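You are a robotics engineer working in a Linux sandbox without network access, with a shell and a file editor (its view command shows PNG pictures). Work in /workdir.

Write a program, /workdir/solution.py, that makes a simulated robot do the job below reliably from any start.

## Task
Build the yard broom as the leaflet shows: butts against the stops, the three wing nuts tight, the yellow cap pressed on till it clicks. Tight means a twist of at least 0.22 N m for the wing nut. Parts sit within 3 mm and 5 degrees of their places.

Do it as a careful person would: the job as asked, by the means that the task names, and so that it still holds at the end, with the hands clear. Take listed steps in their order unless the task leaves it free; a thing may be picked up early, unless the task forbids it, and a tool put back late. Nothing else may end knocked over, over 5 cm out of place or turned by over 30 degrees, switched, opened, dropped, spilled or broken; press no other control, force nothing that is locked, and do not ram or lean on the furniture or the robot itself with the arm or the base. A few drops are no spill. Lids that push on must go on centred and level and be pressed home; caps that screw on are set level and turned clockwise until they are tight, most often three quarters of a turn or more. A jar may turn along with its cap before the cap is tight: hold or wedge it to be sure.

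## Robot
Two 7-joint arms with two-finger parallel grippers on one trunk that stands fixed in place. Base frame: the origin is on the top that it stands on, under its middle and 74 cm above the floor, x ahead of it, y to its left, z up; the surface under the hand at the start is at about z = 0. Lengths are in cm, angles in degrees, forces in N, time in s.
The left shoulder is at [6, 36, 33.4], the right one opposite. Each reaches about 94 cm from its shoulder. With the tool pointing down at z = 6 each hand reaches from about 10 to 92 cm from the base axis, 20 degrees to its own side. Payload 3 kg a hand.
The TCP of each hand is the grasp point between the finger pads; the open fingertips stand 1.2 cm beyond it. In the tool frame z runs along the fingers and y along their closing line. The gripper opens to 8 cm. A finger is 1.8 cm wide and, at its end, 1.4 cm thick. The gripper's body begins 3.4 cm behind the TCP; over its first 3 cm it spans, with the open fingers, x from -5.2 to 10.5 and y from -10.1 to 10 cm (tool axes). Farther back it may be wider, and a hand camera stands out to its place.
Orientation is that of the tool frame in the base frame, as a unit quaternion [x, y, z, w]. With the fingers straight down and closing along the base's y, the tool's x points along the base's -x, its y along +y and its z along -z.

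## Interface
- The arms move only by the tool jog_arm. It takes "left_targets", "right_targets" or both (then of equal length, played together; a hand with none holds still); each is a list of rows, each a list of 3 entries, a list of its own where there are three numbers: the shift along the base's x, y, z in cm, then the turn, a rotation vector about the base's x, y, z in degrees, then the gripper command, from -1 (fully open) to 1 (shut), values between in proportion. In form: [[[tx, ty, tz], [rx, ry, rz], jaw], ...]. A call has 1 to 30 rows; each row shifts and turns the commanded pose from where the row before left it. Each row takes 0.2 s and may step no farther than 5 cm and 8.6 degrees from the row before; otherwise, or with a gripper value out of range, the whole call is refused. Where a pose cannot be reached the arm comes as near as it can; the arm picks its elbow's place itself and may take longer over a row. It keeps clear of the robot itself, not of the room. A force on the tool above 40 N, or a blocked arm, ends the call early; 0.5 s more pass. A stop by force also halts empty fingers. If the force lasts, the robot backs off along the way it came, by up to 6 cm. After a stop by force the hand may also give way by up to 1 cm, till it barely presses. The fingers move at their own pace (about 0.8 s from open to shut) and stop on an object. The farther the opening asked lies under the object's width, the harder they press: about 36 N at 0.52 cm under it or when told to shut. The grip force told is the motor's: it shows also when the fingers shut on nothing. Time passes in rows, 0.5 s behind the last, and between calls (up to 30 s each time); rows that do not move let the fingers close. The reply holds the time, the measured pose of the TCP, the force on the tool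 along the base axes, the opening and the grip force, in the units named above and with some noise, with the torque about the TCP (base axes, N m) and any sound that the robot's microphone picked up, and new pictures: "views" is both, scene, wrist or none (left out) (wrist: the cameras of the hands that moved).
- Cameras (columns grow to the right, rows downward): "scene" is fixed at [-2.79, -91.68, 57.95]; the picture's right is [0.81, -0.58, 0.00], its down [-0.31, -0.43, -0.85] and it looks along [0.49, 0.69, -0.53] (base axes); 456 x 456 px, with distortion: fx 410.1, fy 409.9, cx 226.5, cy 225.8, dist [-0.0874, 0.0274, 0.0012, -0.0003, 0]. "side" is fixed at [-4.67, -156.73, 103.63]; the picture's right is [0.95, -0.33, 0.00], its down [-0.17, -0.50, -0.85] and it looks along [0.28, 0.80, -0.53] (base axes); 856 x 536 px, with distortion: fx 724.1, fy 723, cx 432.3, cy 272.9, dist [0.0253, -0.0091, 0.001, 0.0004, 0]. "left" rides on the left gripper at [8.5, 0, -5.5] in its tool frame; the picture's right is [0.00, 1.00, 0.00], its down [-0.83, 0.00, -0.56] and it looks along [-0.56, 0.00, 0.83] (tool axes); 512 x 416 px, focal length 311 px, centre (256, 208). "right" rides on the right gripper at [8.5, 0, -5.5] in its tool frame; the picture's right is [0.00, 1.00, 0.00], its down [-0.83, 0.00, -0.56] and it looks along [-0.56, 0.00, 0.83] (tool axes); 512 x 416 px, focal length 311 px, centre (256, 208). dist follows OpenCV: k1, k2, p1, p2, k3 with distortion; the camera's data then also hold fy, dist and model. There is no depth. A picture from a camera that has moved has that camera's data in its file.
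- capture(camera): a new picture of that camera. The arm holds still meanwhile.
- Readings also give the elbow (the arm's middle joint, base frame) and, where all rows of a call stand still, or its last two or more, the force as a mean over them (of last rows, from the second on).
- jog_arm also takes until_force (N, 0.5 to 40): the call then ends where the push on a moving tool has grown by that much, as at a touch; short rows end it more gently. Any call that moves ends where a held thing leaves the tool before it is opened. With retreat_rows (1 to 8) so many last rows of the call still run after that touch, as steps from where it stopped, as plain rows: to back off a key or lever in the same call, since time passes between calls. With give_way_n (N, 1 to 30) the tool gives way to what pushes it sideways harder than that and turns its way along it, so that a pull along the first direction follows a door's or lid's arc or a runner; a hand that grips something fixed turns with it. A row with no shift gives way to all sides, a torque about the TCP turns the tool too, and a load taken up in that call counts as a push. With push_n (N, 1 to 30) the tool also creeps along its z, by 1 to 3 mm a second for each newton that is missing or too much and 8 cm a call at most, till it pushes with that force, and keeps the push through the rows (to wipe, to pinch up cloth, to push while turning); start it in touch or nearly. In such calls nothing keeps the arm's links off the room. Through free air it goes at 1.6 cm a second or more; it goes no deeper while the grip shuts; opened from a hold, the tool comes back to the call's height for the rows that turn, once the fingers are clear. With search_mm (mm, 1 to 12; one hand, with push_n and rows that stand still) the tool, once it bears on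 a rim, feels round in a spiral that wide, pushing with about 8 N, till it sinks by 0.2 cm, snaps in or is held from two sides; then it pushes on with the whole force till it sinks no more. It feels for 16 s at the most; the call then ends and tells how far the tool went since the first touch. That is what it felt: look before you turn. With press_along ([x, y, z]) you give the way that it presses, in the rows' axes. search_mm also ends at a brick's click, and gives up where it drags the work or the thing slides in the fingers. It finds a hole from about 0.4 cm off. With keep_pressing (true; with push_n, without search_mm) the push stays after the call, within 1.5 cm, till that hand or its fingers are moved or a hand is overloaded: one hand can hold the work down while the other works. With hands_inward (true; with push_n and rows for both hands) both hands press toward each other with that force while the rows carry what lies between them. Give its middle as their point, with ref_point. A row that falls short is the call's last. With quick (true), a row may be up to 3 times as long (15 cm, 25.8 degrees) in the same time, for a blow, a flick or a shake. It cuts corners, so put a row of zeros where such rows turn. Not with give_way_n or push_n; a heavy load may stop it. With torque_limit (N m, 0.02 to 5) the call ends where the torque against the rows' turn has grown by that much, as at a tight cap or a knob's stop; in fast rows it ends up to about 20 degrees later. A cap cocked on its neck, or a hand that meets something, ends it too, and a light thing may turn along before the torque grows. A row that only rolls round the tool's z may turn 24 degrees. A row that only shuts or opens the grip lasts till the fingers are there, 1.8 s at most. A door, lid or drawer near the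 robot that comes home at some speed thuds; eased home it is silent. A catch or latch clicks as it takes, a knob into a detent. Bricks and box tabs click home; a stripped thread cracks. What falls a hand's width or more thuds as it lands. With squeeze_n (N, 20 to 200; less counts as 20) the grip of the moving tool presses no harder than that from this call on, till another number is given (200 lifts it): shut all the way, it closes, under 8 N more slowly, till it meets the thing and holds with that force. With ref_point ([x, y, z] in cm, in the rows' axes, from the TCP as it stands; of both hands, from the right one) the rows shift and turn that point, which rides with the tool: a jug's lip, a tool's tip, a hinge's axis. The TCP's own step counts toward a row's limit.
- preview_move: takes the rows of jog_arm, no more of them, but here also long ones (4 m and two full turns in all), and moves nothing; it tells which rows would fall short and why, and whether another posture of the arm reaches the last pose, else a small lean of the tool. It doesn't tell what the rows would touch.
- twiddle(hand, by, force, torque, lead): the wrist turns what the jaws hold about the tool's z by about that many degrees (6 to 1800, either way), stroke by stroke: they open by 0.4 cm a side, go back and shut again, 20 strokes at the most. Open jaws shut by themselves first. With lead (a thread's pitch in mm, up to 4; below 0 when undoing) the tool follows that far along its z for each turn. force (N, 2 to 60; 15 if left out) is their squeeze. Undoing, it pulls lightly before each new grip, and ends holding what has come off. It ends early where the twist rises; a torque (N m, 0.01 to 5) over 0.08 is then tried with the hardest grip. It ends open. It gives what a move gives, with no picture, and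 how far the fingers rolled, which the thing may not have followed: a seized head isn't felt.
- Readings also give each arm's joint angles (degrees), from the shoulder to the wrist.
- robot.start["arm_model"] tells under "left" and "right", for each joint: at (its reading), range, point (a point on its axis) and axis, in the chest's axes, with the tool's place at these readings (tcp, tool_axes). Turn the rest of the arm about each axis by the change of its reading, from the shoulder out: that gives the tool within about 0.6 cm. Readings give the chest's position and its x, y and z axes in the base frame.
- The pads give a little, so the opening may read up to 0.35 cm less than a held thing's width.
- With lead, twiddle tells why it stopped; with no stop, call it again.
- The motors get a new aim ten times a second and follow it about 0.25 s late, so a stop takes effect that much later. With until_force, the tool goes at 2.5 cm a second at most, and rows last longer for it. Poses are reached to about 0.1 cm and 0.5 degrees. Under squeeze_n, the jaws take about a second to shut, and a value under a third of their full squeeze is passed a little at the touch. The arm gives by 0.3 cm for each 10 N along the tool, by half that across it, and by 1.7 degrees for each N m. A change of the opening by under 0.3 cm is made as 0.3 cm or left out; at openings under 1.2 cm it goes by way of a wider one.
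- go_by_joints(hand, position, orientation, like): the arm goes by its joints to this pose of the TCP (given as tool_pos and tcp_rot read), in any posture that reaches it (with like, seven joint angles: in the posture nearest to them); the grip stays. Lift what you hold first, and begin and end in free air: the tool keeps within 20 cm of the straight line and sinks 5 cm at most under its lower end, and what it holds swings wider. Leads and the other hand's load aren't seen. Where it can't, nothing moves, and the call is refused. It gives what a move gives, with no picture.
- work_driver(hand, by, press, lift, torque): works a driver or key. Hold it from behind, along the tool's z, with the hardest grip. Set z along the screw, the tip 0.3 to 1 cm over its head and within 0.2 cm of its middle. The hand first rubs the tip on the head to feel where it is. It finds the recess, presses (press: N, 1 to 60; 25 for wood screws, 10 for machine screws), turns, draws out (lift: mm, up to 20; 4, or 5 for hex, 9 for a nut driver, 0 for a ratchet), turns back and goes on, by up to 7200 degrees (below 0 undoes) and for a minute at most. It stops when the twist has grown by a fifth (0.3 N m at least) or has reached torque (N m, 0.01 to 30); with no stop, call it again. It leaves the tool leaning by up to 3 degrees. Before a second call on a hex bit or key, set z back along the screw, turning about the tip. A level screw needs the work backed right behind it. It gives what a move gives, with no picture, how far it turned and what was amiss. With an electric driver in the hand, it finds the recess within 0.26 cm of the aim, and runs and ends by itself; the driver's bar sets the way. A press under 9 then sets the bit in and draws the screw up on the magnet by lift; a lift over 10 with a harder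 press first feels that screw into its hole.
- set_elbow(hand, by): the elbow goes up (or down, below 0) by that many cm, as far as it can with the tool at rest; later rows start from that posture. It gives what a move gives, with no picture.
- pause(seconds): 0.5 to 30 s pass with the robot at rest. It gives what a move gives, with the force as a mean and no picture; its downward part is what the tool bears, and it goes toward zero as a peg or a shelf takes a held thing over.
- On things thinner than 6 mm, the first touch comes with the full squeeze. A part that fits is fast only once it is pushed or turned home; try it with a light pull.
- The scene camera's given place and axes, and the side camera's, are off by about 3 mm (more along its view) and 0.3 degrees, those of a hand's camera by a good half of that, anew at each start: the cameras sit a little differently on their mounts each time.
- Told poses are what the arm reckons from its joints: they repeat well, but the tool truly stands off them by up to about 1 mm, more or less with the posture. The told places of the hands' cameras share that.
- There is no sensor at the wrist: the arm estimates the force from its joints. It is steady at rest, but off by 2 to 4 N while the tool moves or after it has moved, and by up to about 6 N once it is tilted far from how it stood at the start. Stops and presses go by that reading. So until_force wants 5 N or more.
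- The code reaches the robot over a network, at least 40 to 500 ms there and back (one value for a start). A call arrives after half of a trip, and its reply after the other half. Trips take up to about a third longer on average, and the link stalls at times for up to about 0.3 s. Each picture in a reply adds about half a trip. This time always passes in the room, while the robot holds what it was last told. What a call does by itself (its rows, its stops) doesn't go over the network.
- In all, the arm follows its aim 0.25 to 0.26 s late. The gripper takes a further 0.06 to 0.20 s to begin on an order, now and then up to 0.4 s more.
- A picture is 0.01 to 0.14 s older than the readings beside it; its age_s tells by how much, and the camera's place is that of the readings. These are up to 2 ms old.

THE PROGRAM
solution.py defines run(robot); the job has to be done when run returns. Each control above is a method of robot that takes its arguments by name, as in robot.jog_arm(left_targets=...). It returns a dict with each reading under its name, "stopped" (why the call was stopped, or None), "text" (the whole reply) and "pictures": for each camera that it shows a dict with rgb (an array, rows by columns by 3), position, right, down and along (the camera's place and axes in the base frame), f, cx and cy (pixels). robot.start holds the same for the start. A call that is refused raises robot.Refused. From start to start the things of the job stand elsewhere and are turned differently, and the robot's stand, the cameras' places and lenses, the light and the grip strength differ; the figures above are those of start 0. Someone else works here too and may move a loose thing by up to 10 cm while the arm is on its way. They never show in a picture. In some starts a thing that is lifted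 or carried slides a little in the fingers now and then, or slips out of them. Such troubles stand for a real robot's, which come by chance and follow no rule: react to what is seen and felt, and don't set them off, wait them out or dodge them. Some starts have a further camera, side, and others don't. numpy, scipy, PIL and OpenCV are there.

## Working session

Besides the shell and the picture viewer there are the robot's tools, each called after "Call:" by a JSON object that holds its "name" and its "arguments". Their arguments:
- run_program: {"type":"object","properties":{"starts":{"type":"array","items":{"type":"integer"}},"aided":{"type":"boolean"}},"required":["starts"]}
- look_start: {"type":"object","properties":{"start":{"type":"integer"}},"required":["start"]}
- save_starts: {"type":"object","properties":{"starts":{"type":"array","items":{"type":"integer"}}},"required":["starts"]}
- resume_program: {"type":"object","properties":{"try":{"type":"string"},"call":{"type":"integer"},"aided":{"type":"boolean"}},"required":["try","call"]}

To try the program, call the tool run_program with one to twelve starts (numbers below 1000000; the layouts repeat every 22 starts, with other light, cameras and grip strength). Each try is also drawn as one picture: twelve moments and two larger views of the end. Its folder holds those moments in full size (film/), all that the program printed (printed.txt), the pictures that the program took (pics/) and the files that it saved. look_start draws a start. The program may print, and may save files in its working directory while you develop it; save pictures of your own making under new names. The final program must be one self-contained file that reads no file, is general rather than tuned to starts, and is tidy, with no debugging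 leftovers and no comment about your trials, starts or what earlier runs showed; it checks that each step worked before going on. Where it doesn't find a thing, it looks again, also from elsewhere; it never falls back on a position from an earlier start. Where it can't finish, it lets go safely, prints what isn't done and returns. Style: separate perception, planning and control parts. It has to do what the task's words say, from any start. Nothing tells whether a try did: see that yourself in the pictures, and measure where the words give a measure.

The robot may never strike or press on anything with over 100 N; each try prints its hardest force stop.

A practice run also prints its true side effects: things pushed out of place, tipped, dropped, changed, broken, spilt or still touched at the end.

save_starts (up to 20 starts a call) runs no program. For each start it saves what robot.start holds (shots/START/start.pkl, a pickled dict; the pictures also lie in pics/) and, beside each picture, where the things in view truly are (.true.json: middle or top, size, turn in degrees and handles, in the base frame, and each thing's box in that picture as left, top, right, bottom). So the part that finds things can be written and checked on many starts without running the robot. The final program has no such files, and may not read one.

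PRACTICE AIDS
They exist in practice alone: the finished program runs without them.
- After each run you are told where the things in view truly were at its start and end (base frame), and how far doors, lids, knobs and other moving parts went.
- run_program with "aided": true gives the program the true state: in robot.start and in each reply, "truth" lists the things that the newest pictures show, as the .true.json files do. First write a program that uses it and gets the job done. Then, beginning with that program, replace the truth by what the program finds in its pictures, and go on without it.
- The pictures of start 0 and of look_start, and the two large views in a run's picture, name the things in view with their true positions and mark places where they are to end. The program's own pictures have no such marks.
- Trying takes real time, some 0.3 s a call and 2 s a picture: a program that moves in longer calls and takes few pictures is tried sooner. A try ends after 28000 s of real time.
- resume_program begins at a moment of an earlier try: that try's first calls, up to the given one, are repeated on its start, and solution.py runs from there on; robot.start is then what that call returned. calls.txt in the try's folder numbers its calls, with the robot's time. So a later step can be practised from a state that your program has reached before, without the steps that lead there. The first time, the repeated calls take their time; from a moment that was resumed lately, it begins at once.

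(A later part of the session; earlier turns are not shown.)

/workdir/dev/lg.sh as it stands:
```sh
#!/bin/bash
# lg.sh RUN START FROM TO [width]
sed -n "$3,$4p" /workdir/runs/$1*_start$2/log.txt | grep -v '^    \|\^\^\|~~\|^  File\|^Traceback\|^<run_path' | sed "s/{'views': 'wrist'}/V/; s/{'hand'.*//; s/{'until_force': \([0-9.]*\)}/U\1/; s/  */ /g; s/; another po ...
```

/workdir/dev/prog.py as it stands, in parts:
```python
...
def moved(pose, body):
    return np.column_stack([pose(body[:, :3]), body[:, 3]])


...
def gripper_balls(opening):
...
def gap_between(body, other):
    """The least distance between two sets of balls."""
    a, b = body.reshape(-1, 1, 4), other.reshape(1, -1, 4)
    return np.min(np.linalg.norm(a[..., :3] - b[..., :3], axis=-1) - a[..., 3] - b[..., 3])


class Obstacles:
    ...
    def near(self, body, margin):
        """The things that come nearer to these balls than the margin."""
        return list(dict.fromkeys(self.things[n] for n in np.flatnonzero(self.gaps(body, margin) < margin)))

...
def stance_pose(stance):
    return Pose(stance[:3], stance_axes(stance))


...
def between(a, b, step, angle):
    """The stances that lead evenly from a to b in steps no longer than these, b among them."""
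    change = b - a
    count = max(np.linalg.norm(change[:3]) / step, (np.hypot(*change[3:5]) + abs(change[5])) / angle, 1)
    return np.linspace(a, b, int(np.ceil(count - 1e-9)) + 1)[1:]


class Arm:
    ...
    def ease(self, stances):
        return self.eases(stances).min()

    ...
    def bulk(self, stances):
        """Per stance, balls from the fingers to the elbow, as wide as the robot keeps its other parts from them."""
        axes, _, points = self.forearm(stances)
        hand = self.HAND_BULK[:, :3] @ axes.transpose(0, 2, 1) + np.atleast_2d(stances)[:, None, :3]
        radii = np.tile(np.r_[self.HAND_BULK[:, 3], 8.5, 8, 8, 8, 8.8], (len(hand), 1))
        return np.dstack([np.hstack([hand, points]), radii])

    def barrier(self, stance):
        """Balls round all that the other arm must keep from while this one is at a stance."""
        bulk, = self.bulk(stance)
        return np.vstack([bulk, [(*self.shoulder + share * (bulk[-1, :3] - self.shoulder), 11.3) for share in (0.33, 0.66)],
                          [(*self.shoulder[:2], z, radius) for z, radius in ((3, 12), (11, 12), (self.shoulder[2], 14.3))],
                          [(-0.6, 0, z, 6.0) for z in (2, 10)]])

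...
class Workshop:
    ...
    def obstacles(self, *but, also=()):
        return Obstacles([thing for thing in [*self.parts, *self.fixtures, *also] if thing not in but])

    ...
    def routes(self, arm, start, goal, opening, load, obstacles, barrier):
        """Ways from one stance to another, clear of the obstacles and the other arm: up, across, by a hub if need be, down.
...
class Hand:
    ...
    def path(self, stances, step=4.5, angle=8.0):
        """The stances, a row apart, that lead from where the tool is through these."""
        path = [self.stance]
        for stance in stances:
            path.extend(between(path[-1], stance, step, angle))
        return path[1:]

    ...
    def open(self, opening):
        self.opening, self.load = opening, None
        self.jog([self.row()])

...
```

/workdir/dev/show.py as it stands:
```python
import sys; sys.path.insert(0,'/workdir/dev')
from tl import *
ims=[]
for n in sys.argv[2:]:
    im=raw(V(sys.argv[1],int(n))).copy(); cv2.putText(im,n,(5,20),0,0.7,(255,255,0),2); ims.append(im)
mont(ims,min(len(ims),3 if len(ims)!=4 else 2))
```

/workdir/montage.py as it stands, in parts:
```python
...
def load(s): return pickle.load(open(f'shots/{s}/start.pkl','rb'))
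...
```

```bash
cd /workdir && bash dev/lg.sh 040 42 1600 1670 200 | grep -v "^ #[0-9]* [0-9.]* [LR]1 .*w[0-9.]* e-*[0-9]* $"; python3 dev/show.py 040_start42 962 974 1008 1023; grep -h "on handle" runs/040*/log.txt
```

```text
 #1064 1963.5 R1 [18.09 4.37 7.01] [ 90.3 -44.8 0.2] F[ 0.9 -2.6 -0.8] Mz0.02 w4.23 e0 V
refit cap (18.00,-2.13,1.40 y90.0 t0.0,0.0) -> (18.03,-2.24,1.40 y88.8 t0.0,0.0) 0.93 0.86
NEXT cap left IN [ 18.06 -0.94 1.55 -271.22 -0. 0. ] [39.71 54.66 1.8 91.39 -0. 0. ] (39.74,53.36,1.65 y91.4 t0.0,0.0)
 #1065 preview ['right'] ['row 1, 2 (row 1: meet the other arm; short by 13.6 cm and 0.0 degrees;AP)']
 #1066 preview ['right'] ['row 1, 2 (row 1: meet the other arm; short by 13.6 cm and 0.0 degrees;AP)']
 #1067 preview ['right'] ['row 1, 2 (row 1: meet the other arm; short by 23.6 cm and 0.0 degrees;AP)']
 #1068 preview ['right'] ['row 1, 2 (row 1: meet the other arm; short by 23.6 cm and 0.0 degrees;AP)']
 #1069 preview ['right'] ['row 1, 2 (row 1: meet the other arm; short by 23.6 cm and 0.0 degrees;AP)']
 #1070 preview ['right'] ['row 1, 2 (row 1: meet the other arm; short by 23.6 cm and 0.0 degrees;AP)']
 #1071 preview ['right'] ['row 1, 2 (row 1: meet the other arm; short by 23.6 cm and 0.0 degrees;AP)']
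TROUBLE the right hand has no clear way
 #1072 1967.8 L1 [26.61 60.65 41.97] [50. 0.2 0.2] F[-0.6 0. -0.9] Mz-0.05 w4.17 e8
 #1073 1969.0 L1 [26.61 60.65 41.97] [50. 0.2 0.2] F[-0.3 0.2 -0.7] Mz-0.03 w5.36 e8
 #1074 1970.0 R1 [18.1 4.37 7.01] [ 90.3 -44.8 0.2] F[ 1. -2.6 -0.9] Mz0.01 w4.23 e0
 #1075 1971.2 R1 [18.09 4.37 7. ] [ 90.3 -44.8 0.2] F[ 1. -2.6 -0.8] Mz0.02 w5.42 e0
 #1076 1972.8 R4 [18.09 5.61 11.22] [ 90.3 -44.8 0.2] F[ 1.3 -1.9 -2.2] Mz-0.02 w5.42 e0
TROUBLE the right arm was held up: out of reach
 #1077 1973.8 L1 [26.6 60.66 41.97] [50. 0.2 0.2] F[-0.5 0. -0.6] Mz-0.04 w5.36 e8
 #1078 1975.0 L1 [26.6 60.66 41.96] [50. 0.2 0.2] F[-0.4 0.1 -0.8] Mz-0.04 w6.56 e8
 #1079 1976.0 R1 [18.09 5.61 11.22] [ 90.3 -44.8 0.2] F[ 1.3 -2. -2.2] Mz-0.03 w5.42 e0
 #1080 1977.2 R1 [18.09 5.61 11.22] [ 90.3 -44.8 0.2] F[ 1.3 -2. -2.2] Mz-0.04 w6.63 e0
 #1081 1978.2 R4 [18.1 5.6 11.33] [ 90.3 -44.8 0.2] F[ 1.3 -1.9 -2.2] Mz-0.04 w6.63 e0
TROUBLE the right arm was held up: out of reach
on handle grip (0.02,-0.05,0.02 y0.5 t0.0,-0.0) 0.77 0.58
on handle cap (0.11,-0.06,-0.00 y-0.0 t0.0,-0.0) 0.77 0.64
on handle cap (0.10,-0.05,0.00 y0.1 t0.0,-0.0) 0.86 0.82
on handle cap (0.14,-0.05,-0.00 y-0.0 t0.0,-0.0) 0.82 0.73
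on handle cap (0.14,-0.05,0.01 y-0.0 t0.0,-0.0) 0.75 0.59
on handle cap (0.15,-0.04,0.01 y0.0 t0.0,-0.0) 0.8 0.68
on handle cap (0.11,-0.06,0.00 y0.0 t0.0,-0.0) 0.82 0.73
on handle cap (0.13,-0.05,0.00 y0.0 t0.0,-0.0) 0.82 0.73
on handle cap (0.13,-0.05,-0.00 y0.1 t0.0,-0.0) 0.82 0.73
on handle cap (0.14,-0.04,0.01 y-0.1 t0.0,-0.0) 0.84 0.77
on handle cap (0.07,-0.04,-0.00 y0.1 t0.0,-0.0) 0.95 1.0
on handle cap (0.13,-0.05,0.01 y0.1 t0.0,-0.0) 0.8 0.68
on handle cap (0.12,-0.04,0.00 y0.1 t0.0,-0.0) 0.84 0.77
on handle cap (0.14,-0.05,0.01 y-0.0 t0.0,-0.0) 0.82 0.73
on handle cap (0.07,-0.03,0.00 y0.0 t0.0,-0.0) 0.93 0.95
on handle cap (0.12,-0.05,0.00 y-0.0 t0.0,-0.0) 0.84 0.77
on handle cap (0.14,-0.05,0.00 y-0.1 t0.0,-0.0) 0.82 0.73
on handle cap (0.11,-0.05,0.00 y-0.1 t0.0,-0.0) 0.84 0.77
on handle cap (0.11,-0.04,-0.01 y-0.1 t0.0,-0.0) 0.86 0.82
on handle cap (0.13,-0.05,0.01 y-0.0 t0.0,-0.0) 0.8 0.68
on handle cap (0.12,-0.04,0.01 y-0.1 t0.0,-0.0) 0.84 0.77
on handle cap (0.11,-0.03,-0.00 y-0.0 t0.0,-0.0) 0.84 0.77
on handle cap (0.06,-0.05,0.01 y0.0 t0.0,-0.0) 0.95 1.0
on handle cap (0.14,-0.03,0.01 y-0.0 t0.0,-0.0) 0.77 0.64
on handle cap (0.13,-0.04,0.01 y0.1 t-0.0,-0.0) 0.82 0.73
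on handle cap (0.09,-0.05,0.01 y-0.0 t0.0,-0.0) 0.84 0.77
on handle cap (0.12,0.02,0.00 y0.1 t0.0,-0.0) 0.84 0.77
on handle cap (0.13,-0.04,0.00 y-0.0 t0.0,-0.0) 0.8 0.68
on handle cap (0.14,-0.05,0.01 y-0.0 t0.0,-0.0) 0.77 0.64
on handle cap (0.13,-0.04,0.00 y0.0 t0.0,-0.0) 0.82 0.73
on handle cap (0.04,0.00,0.00 y-0.1 t0.0,-0.0) 0.89 0.86
on handle cap (0.12,-0.03,0.01 y-0.0 t0.0,-0.0) 0.82 0.73
on handle cap (0.11,-0.05,0.01 y0.1 t0.0,-0.0) 0.82 0.73
on handle cap (0.15,-0.05,0.01 y0.1 t0.0,-0.0) 0.8 0.68
on handle cap (0.12,-0.04,0.01 y-0.0 t0.0,-0.0) 0.77 0.64
on handle cap (0.13,-0.03,0.01 y-0.1 t0.0,-0.0) 0.77 0.64
on handle cap (0.12,-0.05,0.01 y-0.0 t0.0,-0.0) 0.77 0.64
on handle cap (0.10,-0.03,0.01 y-0.0 t0.0,-0.0) 0.7 0.5
on handle cap (0.06,-0.03,0.00 y0.0 t0.0,-0.0) 0.89 0.86
on handle cap (0.11,-0.02,0.00 y0.0 t0.0,-0.0) 0.77 0.64
on handle cap (0.12,-0.03,-0.00 y-0.1 t0.0,-0.0) 0.82 0.73
on handle cap (0.11,-0.03,0.01 y-0.0 t0.0,-0.0) 0.82 0.73
on handle cap (0.12,-0.04,-0.00 y-0.1 t0.0,-0.0) 0.82 0.73
on handle cap (0.13,-0.02,0.01 y-0.1 t0.0,-0.0) 0.82 0.73
on handle cap (0.11,-0.03,0.00 y0.1 t0.0,-0.0) 0.8 0.68
on handle grip (2.15,0.06,-0.01 y0.0 t0.0,0.0) 0.44 0.08
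on handle grip (2.28,-0.09,-0.01 y-0.0 t0.0,-0.0) 0.56 0.33
on handle grip (2.48,-0.13,-0.00 y0.0 t0.0,-0.0) 0.4 0.08
on handle grip (2.24,-0.20,0.00 y0.3 t0.0,-0.0) 0.53 0.42
on handle grip (3.79,-0.03,-0.05 y-0.0 t0.0,-0.0) 0.57 0.75
on handle grip (0.06,-0.15,-0.05 y0.6 t0.0,-0.0) 0.6 0.73
on handle grip (0.00,-0.03,0.04 y-0.1 t0.0,0.0) 0.97 0.95
on handle cap (0.16,-0.00,-0.01 y0.1 t-0.0,-0.0) 0.68 0.55
on handle cap (0.08,0.02,-0.01 y0.1 t-0.0,-0.0) 0.86 0.82
on handle cap (0.10,0.01,-0.01 y0.0 t-0.0,-0.0) 0.82 0.73
on handle cap (0.11,0.02,-0.01 y0.0 t-0.0,-0.0) 0.8 0.68
on handle cap (0.13,0.02,-0.01 y-0.0 t-0.0,-0.0) 0.77 0.64
on handle cap (0.02,0.02,-0.01 y0.2 t-0.0,-0.0) 0.91 0.91
on handle cap (0.12,0.02,-0.01 y0.1 t-0.0,-0.0) 0.82 0.73
on handle cap (0.13,0.02,-0.01 y0.1 t-0.0,-0.0) 0.77 0.64
on handle cap (0.13,0.02,-0.01 y0.1 t-0.0,-0.0) 0.77 0.64
on handle cap (0.02,0.02,-0.02 y-0.1 t-0.0,-0.0) 0.93 0.95
on handle cap (0.11,0.02,-0.01 y0.0 t-0.0,-0.0) 0.86 0.82
on handle cap (0.09,0.02,-0.02 y-0.0 t-0.0,-0.0) 0.86 0.82
on handle cap (0.14,0.02,-0.02 y-0.0 t-0.0,-0.0) 0.77 0.64
on handle cap (0.03,0.02,-0.02 y0.1 t-0.0,-0.0) 0.93 0.95
on handle cap (0.11,0.02,-0.01 y0.1 t-0.0,-0.0) 0.84 0.77
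on handle cap (0.09,0.02,-0.02 y-0.0 t-0.0,-0.0) 0.82 0.73
on handle cap (0.13,0.02,-0.02 y0.1 t-0.0,-0.0) 0.77 0.64
on handle cap (0.02,0.02,-0.02 y0.1 t-0.0,-0.0) 0.91 0.91
on handle cap (0.11,0.02,-0.02 y0.0 t-0.0,-0.0) 0.86 0.82
on handle cap (0.10,0.02,-0.02 y0.0 t-0.0,-0.0) 0.86 0.82
on handle cap (0.09,0.02,-0.02 y0.0 t-0.0,-0.0) 0.82 0.73
on handle cap (0.03,0.02,-0.02 y0.1 t-0.0,-0.0) 0.95 1.0
on handle cap (0.13,0.03,-0.02 y0.0 t-0.0,-0.0) 0.84 0.77
on handle cap (0.09,0.02,-0.03 y-0.0 t-0.0,-0.0) 0.84 0.77
on handle cap (0.10,0.02,-0.03 y-0.0 t-0.0,-0.0) 0.86 0.82
on handle cap (0.03,0.02,-0.03 y-0.0 t0.0,-0.0) 0.95 1.0
on handle cap (0.10,0.02,-0.03 y0.0 t-0.0,-0.0) 0.86 0.82
on handle cap (0.11,0.02,-0.02 y-0.0 t0.0,-0.0) 0.86 0.82
on handle cap (0.10,0.02,-0.03 y0.0 t-0.0,-0.0) 0.82 0.73
on handle cap (0.02,0.02,-0.03 y-0.1 t-0.0,-0.0) 0.91 0.91
on handle cap (0.12,0.02,-0.03 y0.0 t-0.0,-0.0) 0.86 0.82
on handle cap (0.09,0.02,-0.03 y-0.1 t-0.0,-0.0) 0.86 0.82
on handle cap (0.11,0.02,-0.03 y-0.0 t-0.0,-0.0) 0.86 0.82
on handle cap (0.03,0.02,-0.03 y-0.2 t-0.0,-0.0) 0.95 1.0
on handle cap (0.08,0.02,-0.03 y-0.0 t-0.0,-0.0) 0.89 0.86
on handle cap (0.09,0.02,-0.03 y-0.0 t-0.0,-0.0) 0.86 0.82
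on handle cap (0.09,0.02,-0.03 y-0.0 t-0.0,-0.0) 0.89 0.86
on handle cap (0.03,0.03,-0.02 y-0.1 t-0.0,-0.0) 0.93 0.95
on handle cap (0.09,0.03,-0.03 y-0.0 t-0.0,-0.0) 0.86 0.82
on handle cap (0.12,0.02,-0.03 y0.0 t-0.0,-0.0) 0.86 0.82
on handle cap (0.11,0.02,-0.03 y-0.1 t-0.0,-0.0) 0.82 0.73
on handle cap (0.05,0.03,-0.03 y-0.2 t-0.0,-0.0) 0.95 1.0
on handle cap (0.11,0.02,-0.03 y-0.0 t0.0,-0.0) 0.82 0.73
on handle cap (0.09,0.02,-0.03 y0.0 t0.0,-0.0) 0.86 0.82
```

View /workdir/tmp/m.png

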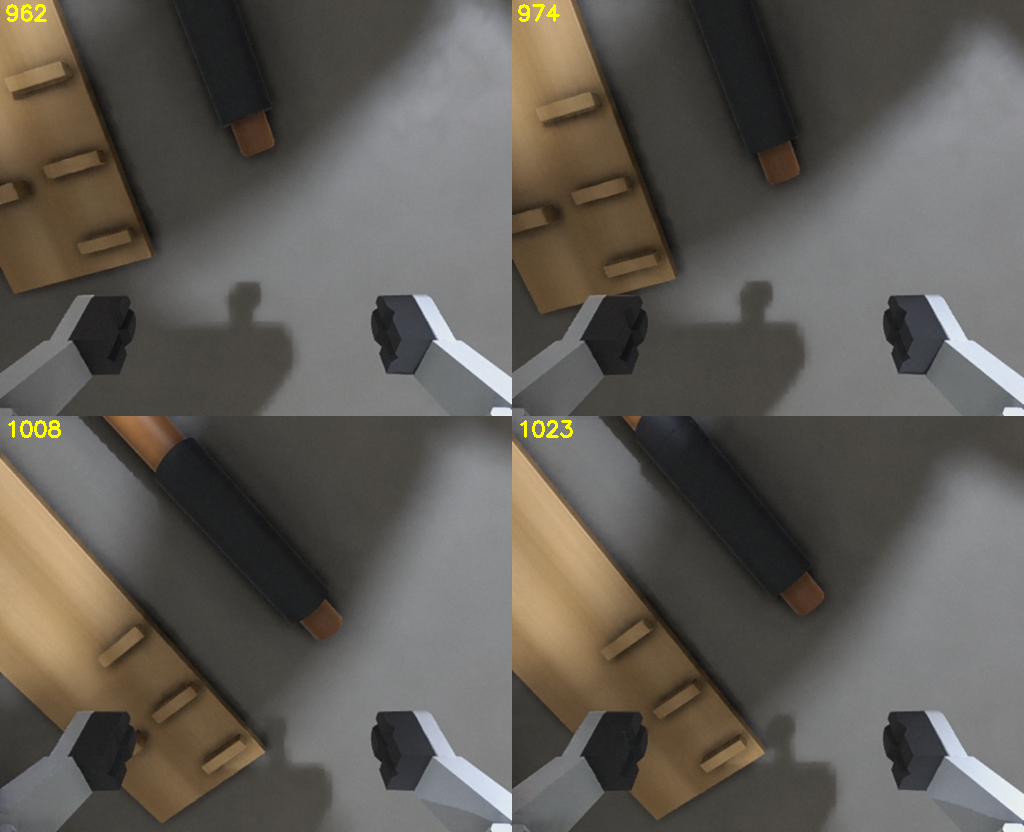

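```bash
cd /workdir && grep -h -o "'heard': [^}]*" runs/040*/log.txt | sort | uniq -c; grep -n "heard" runs/040_start3[47]/log.txt runs/040_start4[24]/log.txt | grep -v "pushed\|pressed" | cut -c1-60,150-330 | head -20; cat tmp/e4.py | head -40; cat runs/040_start42/ck.txt | tail -3; cat build.py
```

```text
      2 'heard': 'snap'
      1 'heard': 'thud', 'stopped in row 4 (left hand)': 'the held thing left the tool; the commanded pose is now the measured one'
runs/040_start37/log.txt:1477:  #1180 1719.3 L22 [45.36 43.5: 'snap'}
runs/040_start44/log.txt:1546:  #1232 2336.4 R22 [ 38.07 -37 {'heard': 'snap'}
import sys; sys.path.insert(0,'/workdir/tmp')
from p2 import *
def why(w,t):
    ob=w.obstacles(t)
    for g in t.kind.grasps(t.pose)[:16]:
        o=[]
        for arm in w.arms:
            tool=t.pose@g.tool; st=arm.stance(tool); hand=gripper_balls(round(g.opening,1)); way=np.array([st,raised(st,3),backed(st,7)])
            o.append(f"{arm.side[0]} low{lowest(moved(tool,hand)):.2f} ease{arm.ease(way):.1f} gap{gap_between(arm.bulk(way),w.barriers[arm]):.1f} {[x.kind.name for x in ob.near(moved(tool,hand),.1)]}{[x.kind.name for x in ob.near(moved(stance_pose(way[2]),hand),.9)]} {ob.meet_arm(arm,st)*1}")
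        print('   ',g.cost,st.round(),*o)
if __name__=='__main__':
    w=shop(17); why(w,w.one(CAP))
    w=shop(21); why(w,w.all(NUT)[2]); print([(t.kind.name,t.middle.round(1)) for t in w.parts if np.linalg.norm(t.middle-w.all(NUT)[2].middle)<9])
p24 895
p25 974
fail 1111
import glob,sys
parts=sorted(glob.glob('/workdir/src/p*.py'))
code=''.join(open(p).read() for p in parts)
open('/workdir/dev/prog.py','w').write(code)
if len(sys.argv)>1:
    extra='' if sys.argv[1]=='final' else open('/workdir/dev/hooks.py').read()+''.join(open(f'/workdir/dev/{a}').read() for a in sys.argv[1:] if a!='dbg')
    open('/workdir/solution.py','w').write(code+extra)
```

```bash
cd /workdir && cat > dev/ck.py <<'EOF'
"""Load a checkpoint offline."""
import sys; sys.path.insert(0,'/workdir/dev')
from tl import *
import prog
prog.log=lambda *a:None; prog.fp=f
KINDS={k.name:k for k in vars(prog).values() if isinstance(k,Kind)}
def ck(run,name):
    class U(pickle.Unpickler):
        def persistent_load(s,pid): return KINDS[pid[1]] if pid[0]=='kind' else None if pid[0]=='robot' else getattr(prog,pid[1])
        def find_class(s,m,n):
            return getattr(prog,n) if hasattr(prog,n) and not m.startswith(('numpy','scipy','builtins','collections')) else super().find_class(m,n)
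    return U(open(sorted(glob.glob(f'/workdir/runs/{run}*'))[0]+f'/ck_{name}.pkl','rb')).load()
EOF
python3 build.py; cat > tmp/a1.py <<'EOF'
import sys; sys.path.insert(0,'/workdir/dev')
from ck import *
j=ck('040_start42','fail'); s=j.shop; L_,R_=j.hands; arm=R_.arm
start=np.array([18.09,4.37,7.01,90.3,-44.8,0.2]); bar=L_.arm.barrier(L_.arm.parking)
print('gap',gap_between(arm.bulk(start),bar),'ease',arm.ease(start), 'goal',arm.parking)
for z in (7,11,14,18,25): print(z,gap_between(arm.bulk(start+(0,0,z-7,0,0,0)),bar))
for r in itertools.islice(s.routes(arm,start,arm.parking,4.2,None,s.obstacles(),bar),10): print(np.array(r).round().tolist())
for w in between(start,start*(1,1,1,1,0,0),3,6): print(w.round(),round(arm.ease(w),1),round(gap_between(arm.bulk(w),bar),1), s.obstacles().near(moved(stance_pose(w),gripper_balls(4.2)),0.8))
print(arm.bulk(start)[0].round(1)); print(bar.round(1))
EOF
python3 tmp/a1.py; bash dev/lg.sh 040 42 1582 1600 150
```

```text
gap 2.7468875992625534 ease 4.261252470918051 goal [ 26.569 -60.513  42.    -50.      0.      0.   ]
7 2.7468875992625534
11 2.148046325695006
14 2.1143769250562663
18 1.705949115622328
25 2.622718783025551
[[18.0, 4.0, 27.0, 90.0, -45.0, 0.0], [30.0, 0.0, 27.0, 20.0, 0.0, 0.0], [27.0, -61.0, 42.0, -50.0, 0.0, 0.0], [27.0, -61.0, 42.0, -50.0, 0.0, 0.0]]
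[[18.0, 4.0, 27.0, 90.0, -45.0, 0.0], [30.0, 0.0, 27.0, 90.0, 0.0, 0.0], [30.0, 0.0, 27.0, -50.0, 0.0, 0.0], [27.0, -61.0, 42.0, -50.0, 0.0, 0.0], [27.0, -61.0, 42.0, -50.0, 0.0, 0.0]]
[[18.0, 4.0, 37.0, 90.0, -45.0, 0.0], [30.0, -48.0, 37.0, 20.0, 0.0, 0.0], [27.0, -61.0, 42.0, -50.0, 0.0, 0.0], [27.0, -61.0, 42.0, -50.0, 0.0, 0.0]]
[[18.0, 4.0, 37.0, 90.0, -45.0, 0.0], [30.0, -40.0, 37.0, 20.0, 0.0, 0.0], [27.0, -61.0, 42.0, -50.0, 0.0, 0.0], [27.0, -61.0, 42.0, -50.0, 0.0, 0.0]]
[[18.0, 4.0, 37.0, 90.0, -45.0, 0.0], [30.0, -32.0, 37.0, 20.0, 0.0, 0.0], [27.0, -61.0, 42.0, -50.0, 0.0, 0.0], [27.0, -61.0, 42.0, -50.0, 0.0, 0.0]]
[[18.0, 4.0, 37.0, 90.0, -45.0, 0.0], [30.0, -24.0, 37.0, 20.0, 0.0, 0.0], [27.0, -61.0, 42.0, -50.0, 0.0, 0.0], [27.0, -61.0, 42.0, -50.0, 0.0, 0.0]]
[[18.0, 4.0, 37.0, 90.0, -45.0, 0.0], [30.0, -16.0, 37.0, 20.0, 0.0, 0.0], [27.0, -61.0, 42.0, -50.0, 0.0, 0.0], [27.0, -61.0, 42.0, -50.0, 0.0, 0.0]]
[ 18.   4.   7.  90. -39.   0.] 4.5 4.5 []
[ 18.   4.   7.  90. -34.   0.] 4.8 6.0 []
[ 18.   4.   7.  90. -28.   0.] 5.1 6.0 []
[ 18.   4.   7.  90. -22.   0.] 5.4 5.7 []
[ 18.   4.   7.  90. -17.   0.] 5.8 5.5 []
[ 18.   4.   7.  90. -11.   0.] 6.2 5.2 []
[18.  4.  7. 90. -6.  0.] 6.7 5.0 []
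[18.  4.  7. 90. -0.  0.] 7.2 4.8 []
[[ 18.1   5.1   7.7   2.6]
 [ 18.1   2.5  18.2   1. ]
 [ 25.1   9.3  11.9   2.3]
 [ 11.1   9.2  11.9   2.3]
 [ 18.1   9.2  11.9   2.3]
 [ 18.1  14.2  16.9   5.5]
 [ 18.1  19.   21.7   4.9]
 [ 15.5  13.   27.6   8.5]
 [ 14.    6.5  34.8   8. ]
 [ 12.6  -0.1  42.    8. ]
 [ 11.2  -6.6  49.2   8. ]
 [  9.7 -13.1  56.4   8.8]]
[[26.6 60.5 43.   2.6]
 [20.7 53.5 48.6  1. ]
 [31.9 56.  48.9  2.3]
 [21.2 65.  48.9  2.3]
 [26.6 60.5 48.9  2.3]
 [26.6 60.5 56.   5.5]
 [26.6 60.5 62.7  4.9]
 [20.9 53.8 62.7  8.5]
 [14.6 46.3 62.5  8. ]
 [ 8.3 38.7 62.3  8. ]
 [ 2.  31.2 62.   8. ]
 [-4.3 23.7 61.8  8.8]
 [ 2.6 31.9 42.8 11.3]
 [-0.8 27.9 52.2 11.3]
 [ 6.  36.   3.  12. ]
 [ 6.  36.  11.  12. ]
 [ 6.  36.  33.4 14.3]
 [-0.6  0.   2.   6. ]
 [-0.6  0.  10.   6. ]]
NEXT cap right aside [ 19.98 0.16 1.68 240. 28. 0. ] [ 18. -0.52 1.98 90. -45. 0. ] (18.00,-2.13,1.49 y90.0 t17.0,55.9)
 #1048 1934.1 R26 [21.32 2.51 8.01] [-166.6 22.7 0.4] F[ 0.1 -1. -0.7] Mz0.04 w4.23 e-19
 #1049 1936.5 go_by_joints R0 [21.29 2.53 8.03] [-166.7 22.7 0.5] F[ 0. 0.6 -0.1] Mz0.02 w4.23 e-3 
 #1050 1938.9 R8 [21.76 2.98 7.86] [-119.9 27.9 -0.1] F[ 0.7 -1.4 -1.3] Mz0.02 w4.23 e-5
 #1051 1940.5 go_by_joints R0 [21.77 2.98 7.87] [-120. 27.9 -0.3] F[ 0.4 -0.7 -0.7] Mz-0.03 w4.23 e-0 
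 #1052 1941.5 R1 [21.78 2.96 7.87] [-120. 27.9 -0.3] F[ 0.4 -0.7 -0.7] Mz-0.04 w4.23 e-0 V
refit cap (19.98,0.16,-0.00 y-0.0 t90.0,0.0) -> (19.96,0.20,-0.00 y-0.0 t90.0,0.0) 0.89 0.8
 #1053 1942.9 R2 [20.74 1.38 4.37] [-119.8 28.1 0.2] F[ 0.4 -0.8 -1.3] Mz0.05 w4.23 e-0
 #1054 1945.5 R9 [20.03 0.14 1.65] [-119.8 28.1 0.2] F[ 1.1 -0.1 0.2] Mz-0.01 w4.23 e-1 U8.0
 #1055 1946.9 R1 [20.04 0.14 1.65] [-119.8 28.1 0.2] F[ 1.2 -0.1 0.2] Mz0.0 w2.74 e-1
width 2.74 expected 2.8
 #1056 1948.4 R4 [20.92 1.7 8.18] [-119.8 28.1 0.2] F[ 0.6 -0.3 -0.8] Mz0.06 w2.74 e-1
 #1058 1954.2 R23 [18.14 2.47 7.76] [ 89.9 -45. -0.3] F[ 1.2 -2.5 -1.9] Mz0.05 w2.74 e6
 #1059 1955.8 go_by_joints R0 [18.15 2.44 7.77] [ 90. -45.3 -0.2] F[ 0.9 -2.8 -1.8] Mz0.03 w2.74 e1 
 #1060 1957.2 R3 [18.08 -0.59 3.45] [ 90.4 -45. 0.2] F[ 0. -1.4 -1.1] Mz0.04 w2.74 e1
 #1061 1959.4 R7 [18.08 -0.62 2.06] [ 90.3 -44.8 0.2] F[ 1.4 -1.9 -2.2] Mz-0.03 w2.74 e1 U6.0
 #1062 1960.8 R1 [18.07 -0.63 2.06] [ 90.3 -44.8 0.2] F[ 1.4 -1.9 -2.1] Mz-0.03 w4.23 e1
 #1063 1962.4 R4 [18.08 4.39 7.02] [ 90.3 -44.8 0.2] F[ 1. -2.7 -1. ] Mz0.01 w4.23 e0
 #1064 1963.5 R1 [18.09 4.37 7.01] [ 90.3 -44.8 0.2] F[ 0.9 -2.6 -0.8] Mz0.02 w4.23 e0 V
```

```bash
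cd /workdir && for s in 34 35 36 37 39 41 43 44 45; do echo "== $s"; grep -n -B1 "TROUBLE" runs/040_start$s/log.txt | grep -v "^--" | sed 's/F\[.*//' | cut -c1-150 | awk 'NR<=22' | paste - - | sed 's/\t[0-9]*:TROUBLE/ =>/' | cut -c1-190; done
```

```text
== 34
315-  #179 preview ['right'] ['row 5, 6, 7, 8, 9 (row 5: the arm would meet the other arm; short by 2.8 cm and 27.0 degrees; another posture of the ar => the right hand has no clear way
496-refit bundle (20.85,-27.65,0.90 y-95.4 t1.0,-0.0) -> (20.39,-27.83,0.90 y-93.9 t1.0,-0.0) 0.45 0.3 => the bundle is not where it was
531-refit bundle (21.13,-27.29,0.90 y-95.5 t1.0,-0.0) -> (21.35,-25.90,0.90 y-95.7 t1.0,-0.0) 1.0 0.3 => the bundle does not lie as it did
870-  #611 913.1 L1 [28.95  6.03  7.34] [-39.6  -0.6  -0.1]  => the clamp bar does not go on its studs
970-refit handle (53.54,-56.08,1.20 y95.0 t0.0,0.0) -> (53.70,-55.83,1.20 y97.6 t0.0,0.0) 0.26 0.22 => the handle is not where it was
1009-SEATS [None, None, 0.0, None, 0.0, None, None, None] => a bundle does not lie in its groove
1288-refit bundle (24.83,2.46,0.91 y-132.8 t1.0,0.0) -> (25.64,3.40,0.91 y-132.7 t1.0,0.0) 0.89 0.3 => the bundle does not lie as it did
1372-SEATS [0.31, 0.04, None, 0.01, None, None, None] => a bundle does not lie in its groove
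1538-refit bundle (30.38,8.65,4.01 y-133.3 t-3.5,-0.0) -> (31.23,8.42,3.96 y-134.0 t-3.5,-0.0) 0.77 0.77 => the bundle does not lie as it did
1605-  #1266 1848.2 L14 [22.12 -5.33  5.11] [-40.5  -0.2  -0.2]  => the fingers met something over the bundle
1694-refit bundle (31.23,8.42,3.96 y-134.0 t-3.5,-0.0) -> (31.06,8.74,3.95 y-130.4 t-3.4,-0.0) 0.21 0.08 => the bundle is not where it was
== 35
695-refit wing nut (63.11,45.75,0.68 y92.9 t4.7,85.3) -> (63.09,45.77,0.71 y91.4 t0.5,89.3) 0.74 0.71 => the wing nut does not lie as it did
753-refit cover (41.94,15.31,2.80 y90.0 t0.0,0.0) -> (41.70,15.30,2.80 y90.4 t0.7,-1.2) 0.39 0.43 => the cover is not where it was
994-  #700 1151.9 L11 [55.58 33.4   3.54] [ 26.1 -39.9   0.4]  => the fingers met something over the wing nut
1035-refit wing nut (52.91,31.75,1.50 y113.6 t-1.0,89.0) -> (52.98,31.65,1.50 y116.2 t0.6,89.4) 0.74 0.6 => the wing nut does not lie as it did
1264-  #912 1526.1 R1 [52.47 10.74  5.09] [-137.5    0.1   -0.1]  => the rows must be a list of 1 to 30 entries
1350-  #967 1593.8 R1 [52.55 10.63  5.02] [-137.7    0.1   -0. ]  => the rows must be a list of 1 to 30 entries
1434-  #1020 1654.6 R1 [52.6  10.51  5.05] [-138.1   -0.1   -0.3]  => the rows must be a list of 1 to 30 entries
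1513-  #1068 1719.2 R1 [52.61 10.42  5.12] [-138.2    0.5   -0.1]  => the rows must be a list of 1 to 30 entries
1592-  #1116 1784.3 R1 [52.55 10.27  5.09] [-139.6    0.1    0.2]  => the rows must be a list of 1 to 30 entries
1673-  #1166 1849.8 R1 [52.53 10.17  5.13] [-139.7    0.1   -0.5]  => the rows must be a list of 1 to 30 entries
1749-  #1211 1908.6 R1 [52.6  10.16  5.11] [-139.4    0.    -0.3]  => the rows must be a list of 1 to 30 entries
== 36
246-  #125 264.1 R4 [33.4  31.24  8.96] [94.8  0.4 -0.1]  => the shell slipped out of the fingers
295-  #149 305.3 R24 [35.61 26.11  9.02] [170.7  -0.1  -0. ]  => the shell slipped out of the fingers
599-SEATS [-0.01, 0.0, -0.01, -0.02, -0.0, -0.01, 0.0, None] => a bundle does not lie in its groove
695-  #440 758.9 R4 [56.04 -3.01  7.85] [91.1 -0.  -0.2]  => the handle slipped out of the fingers
736-SEATS [None, None, None, None, -0.01, -0.01, None, 0.02] => a bundle does not lie in its groove
878-refit bundle (32.23,17.76,1.59 y-102.6 t5.6,0.1) -> (33.25,17.16,1.58 y-105.0 t5.5,0.1) 0.45 0.3 => the bundle is not where it was
924-refit bundle (37.14,9.30,0.90 y-98.0 t1.0,-0.0) -> (37.09,9.74,0.90 y-97.8 t1.0,-0.0) 0.78 0.3 => the bundle does not lie as it did
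1019-  #713 1282.8 L16 [ 30.59 -20.96   4.22] [-101.1    0.6    0.4]  => the fingers met something over the bundle
1066-refit bundle (43.48,7.08,3.75 y-94.9 t4.4,0.1) -> (44.05,10.75,3.44 y-93.4 t4.4,0.1) 0.45 0.12 => the bundle is not where it was
1114-  #767 1372.7 L20 [ 30.47 -21.47   4.32] [-101.3   18.2    0.3]  => the fingers met something over the bundle
1160-refit bundle (43.38,6.96,4.02 y-94.7 t4.1,0.1) -> (44.04,10.92,3.75 y-93.4 t4.1,0.1) 0.41 0.08 => the bundle is not where it was
== 37
1143-refit handle (33.29,10.45,1.65 y73.0 t0.0,0.0) -> (34.50,10.45,1.63 y74.9 t0.0,-0.0) 0.19 0.0 => the handle is not where it was
1514-on handle cap (0.14,-0.05,0.01 y-0.0 t0.0,-0.0) 0.75 0.59 => the cap does not go home
1596-on handle cap (0.13,-0.05,-0.00 y0.1 t0.0,-0.0) 0.82 0.73 => the cap does not go home
1673-on handle cap (0.12,-0.04,0.00 y0.1 t0.0,-0.0) 0.84 0.77 => the cap does not go home
1755-on handle cap (0.14,-0.05,0.00 y-0.1 t0.0,-0.0) 0.82 0.73 => the cap does not go home
1837-on handle cap (0.12,-0.04,0.01 y-0.1 t0.0,-0.0) 0.84 0.77 => the cap does not go home
1919-on handle cap (0.13,-0.04,0.01 y0.1 t-0.0,-0.0) 0.82 0.73 => the cap does not go home
2002-on handle cap (0.14,-0.05,0.01 y-0.0 t0.0,-0.0) 0.77 0.64 => the cap does not go home
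2084-on handle cap (0.11,-0.05,0.01 y0.1 t0.0,-0.0) 0.82 0.73 => the cap does not go home
2166-on handle cap (0.12,-0.05,0.01 y-0.0 t0.0,-0.0) 0.77 0.64 => the cap does not go home
2248-on handle cap (0.12,-0.03,-0.00 y-0.1 t0.0,-0.0) 0.82 0.73 => the cap does not go home
== 39
326-  #179 308.2 L4 [ 46.03 -10.88   8.79] [-89.6   0.8  -0.3]  => the bundle slipped out of the fingers
549-  #344 preview ['right'] ['row 10 (row 10: joint 3, 7 at its end (1 is at the shoulder); short by 2.5 cm and 1.0 degrees; another posture of the a => the right hand has no clear way
592-SEATS [None, None, None, None, None, None, 0.01, None] => a bundle does not lie in its groove
707-width 0.0 expected 1.8 => the fingers missed the bundle
750-refit bundle (38.55,15.94,1.47 y-78.7 t9.2,-0.0) -> (38.69,15.85,1.51 y-79.6 t9.2,0.0) 0.3 0.33 => the bundle is not where it was
869-SEATS [0.02, None, None, None, 0.01, None] => a bundle does not lie in its groove
1066-width 0.0 expected 2.1 => the fingers missed the bundle
1101-gauged (42.75,7.67,0.90 y-78.7 t1.0,0.0) -> (42.64,8.02,0.91 y-78.7 t1.1,0.0) 0.78 => the bundle cannot be moved
1124-  #830 1467.2 R1 [44.82 -1.98 19.94] [ 10.2 -20.    0.3]  => the bundle cannot be moved
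1147-  #834 1477.1 R1 [44.82 -1.97 19.95] [ 10.2 -20.    0.3]  => the bundle cannot be moved
1170-  #838 1487.2 R1 [44.82 -1.97 19.95] [ 10.2 -20.    0.3]  => the bundle cannot be moved
== 41
187-refit handle (11.64,16.63,1.19 y9.7 t0.0,0.0) -> (13.12,16.93,1.19 y9.0 t0.0,0.0) 0.04 0.75 => the handle is not where it was
414-  #239 434.3 L4 [50.84 -9.33  8.7 ] [-89.5   1.1  -0. ]  => the bundle slipped out of the fingers
631-refit handle (3.16,23.18,0.82 y11.9 t1.8,0.1) -> (3.39,23.15,0.82 y12.3 t1.8,0.1) 0.54 0.0 => the handle is not where it was
682-SEATS [None, None, None, None, 0.02, None, None, None] => a bundle does not lie in its groove
872-width 0.0 expected 2.6 => the fingers missed the bundle
915-refit bundle (41.46,13.78,3.30 y-84.2 t4.4,0.1) -> (41.38,16.80,3.04 y-83.2 t4.4,0.1) 0.22 0.04 => the bundle is not where it was
960-refit bundle (37.57,3.68,2.26 y-89.5 t2.4,0.1) -> (39.03,3.98,2.28 y-93.3 t2.5,0.1) 0.29 0.3 => the bundle is not where it was
1013-gauged (40.13,14.48,0.90 y-85.6 t1.0,-0.0) -> (40.17,14.12,1.67 y-85.8 t0.0,-0.0) 0.74 => the bundle cannot be moved
1036-  #714 1258.2 R1 [40.64  6.5  19.96] [ 20.8 -19.9   0. ]  => the bundle cannot be moved
1059-  #718 1263.7 R1 [40.64  6.5  19.96] [ 20.8 -19.9   0. ]  => the bundle cannot be moved
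1082-  #722 1269.6 R1 [40.64  6.5  19.96] [ 20.8 -19.9   0. ]  => the bundle cannot be moved
== 43
206-refit wing nut (47.50,24.70,0.81 y72.4 t0.0,0.0) -> (47.50,24.65,0.00 y72.9 t0.0,0.0) 0.55 0.39 => the wing nut does not lie as it did
611-refit handle (15.34,67.43,1.20 y15.6 t0.0,0.0) -> (15.22,67.55,1.20 y14.7 t0.0,0.0) 0.57 0.0 => the handle is not where it was
651-SEATS [None, -0.01, None, None, None, None, None, None] => a bundle does not lie in its groove
772-refit bundle (33.74,14.40,3.27 y-97.7 t12.4,-0.1) -> (33.96,12.37,3.33 y-97.9 t12.6,-0.1) 0.43 0.67 => the bundle is not where it was
819-refit bundle (35.34,7.58,3.91 y-96.5 t1.2,0.0) -> (35.77,8.98,3.88 y-95.9 t1.2,0.0) 0.35 0.33 => the bundle is not where it was
936-  #668 1250.2 L14 [ 38.89 -14.38   3.86] [-93.    1.2  -0.2]  => the fingers met something over the bundle
980-  #690 1297.9 L14 [ 38.44 -19.94   4.05] [-93.9   0.9   0.3]  => the fingers met something over the bundle
1024-  #712 1341.1 L18 [ 38.67 -17.26   4.16] [-93.5  18.8  -0.2]  => the fingers met something over the bundle
1064-  #729 1371.5 R18 [ 38.73 -17.23   4.18] [ 86.9 -18.8   0.1]  => the fingers met something over the bundle
1104-  #746 1401.4 L19 [ 38.46 -20.65   4.16] [-93.1  19.1   0. ]  => the fingers met something over the bundle
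1160-  #782 1488.2 L13 [ 38.81 -16.74   3.76] [-93.    1.2   0.1]  => the fingers met something over the bundle
== 44
1083-refit wing nut (43.43,-11.26,0.70 y29.2 t5.1,84.9) -> (43.46,-11.13,0.71 y30.8 t-0.5,89.5) 0.83 0.9 => the wing nut does not lie as it did
1142-width 0.0 expected 1.4 => the fingers missed the wing nut
1581-on handle cap (0.11,0.02,-0.01 y0.0 t-0.0,-0.0) 0.8 0.68 => the cap does not go home
1653-on handle cap (0.13,0.02,-0.01 y0.1 t-0.0,-0.0) 0.77 0.64 => the cap does not go home
1720-on handle cap (0.09,0.02,-0.02 y-0.0 t-0.0,-0.0) 0.86 0.82 => the cap does not go home
1788-on handle cap (0.09,0.02,-0.02 y-0.0 t-0.0,-0.0) 0.82 0.73 => the cap does not go home
1855-on handle cap (0.10,0.02,-0.02 y0.0 t-0.0,-0.0) 0.86 0.82 => the cap does not go home
1922-on handle cap (0.09,0.02,-0.03 y-0.0 t-0.0,-0.0) 0.84 0.77 => the cap does not go home
1990-on handle cap (0.11,0.02,-0.02 y-0.0 t0.0,-0.0) 0.86 0.82 => the cap does not go home
2058-on handle cap (0.09,0.02,-0.03 y-0.1 t-0.0,-0.0) 0.86 0.82 => the cap does not go home
2126-on handle cap (0.09,0.02,-0.03 y-0.0 t-0.0,-0.0) 0.86 0.82 => the cap does not go home
== 45
251-refit shell (31.33,47.10,0.00 y158.5 t0.0,0.0) -> (31.30,46.99,0.01 y158.6 t0.0,0.0) 0.91 0.98 => the shell does not lie as it did
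481-  #279 preview ['left'] ['row 8 (row 8: joint 4 at its end (1 is at the shoulder); short by 5.7 cm and 0.0 degrees; another posture of the arm rea => the left hand has no clear way
974-refit wing nut (57.46,19.36,0.71 y136.0 t1.2,88.6) -> (57.46,19.42,0.70 y135.4 t-0.2,89.5) 0.8 0.75 => the wing nut does not lie as it did
1224-  #880 1460.7 R1 [50.75 21.19  5.12] [-126.1    0.    -0.4]  => the rows must be a list of 1 to 30 entries
1316-  #941 1530.5 R1 [50.81 20.91  5.12] [-127.7   -0.1   -0.2]  => the rows must be a list of 1 to 30 entries
1409-  #1003 1600.2 R1 [50.71 20.76  5.04] [-128.6    0.2    0.1]  => the rows must be a list of 1 to 30 entries
1501-  #1064 1667.7 R1 [50.64 20.46  5.09] [-128.9    0.3    0. ]  => the rows must be a list of 1 to 30 entries
1592-  #1124 1733.9 R1 [50.42 20.17  5.08] [-128.2    0.3   -0.2]  => the rows must be a list of 1 to 30 entries
1684-  #1185 1806.3 R1 [50.47 19.9   5.08] [-129.2   -0.3    0.1]  => the rows must be a list of 1 to 30 entries
1760-  #1231 preview ['right'] ['row 3, 4 (row 3: the arm would meet the other arm; short by 1.3 cm and 2.0 degrees; another posture of the arm reache => the right hand has no clear way
1846-  #1295 1913.2 R1 [50.48 19.69  5.12] [-129.9    0.3    0. ]  => the rows must be a list of 1 to 30 entries
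```

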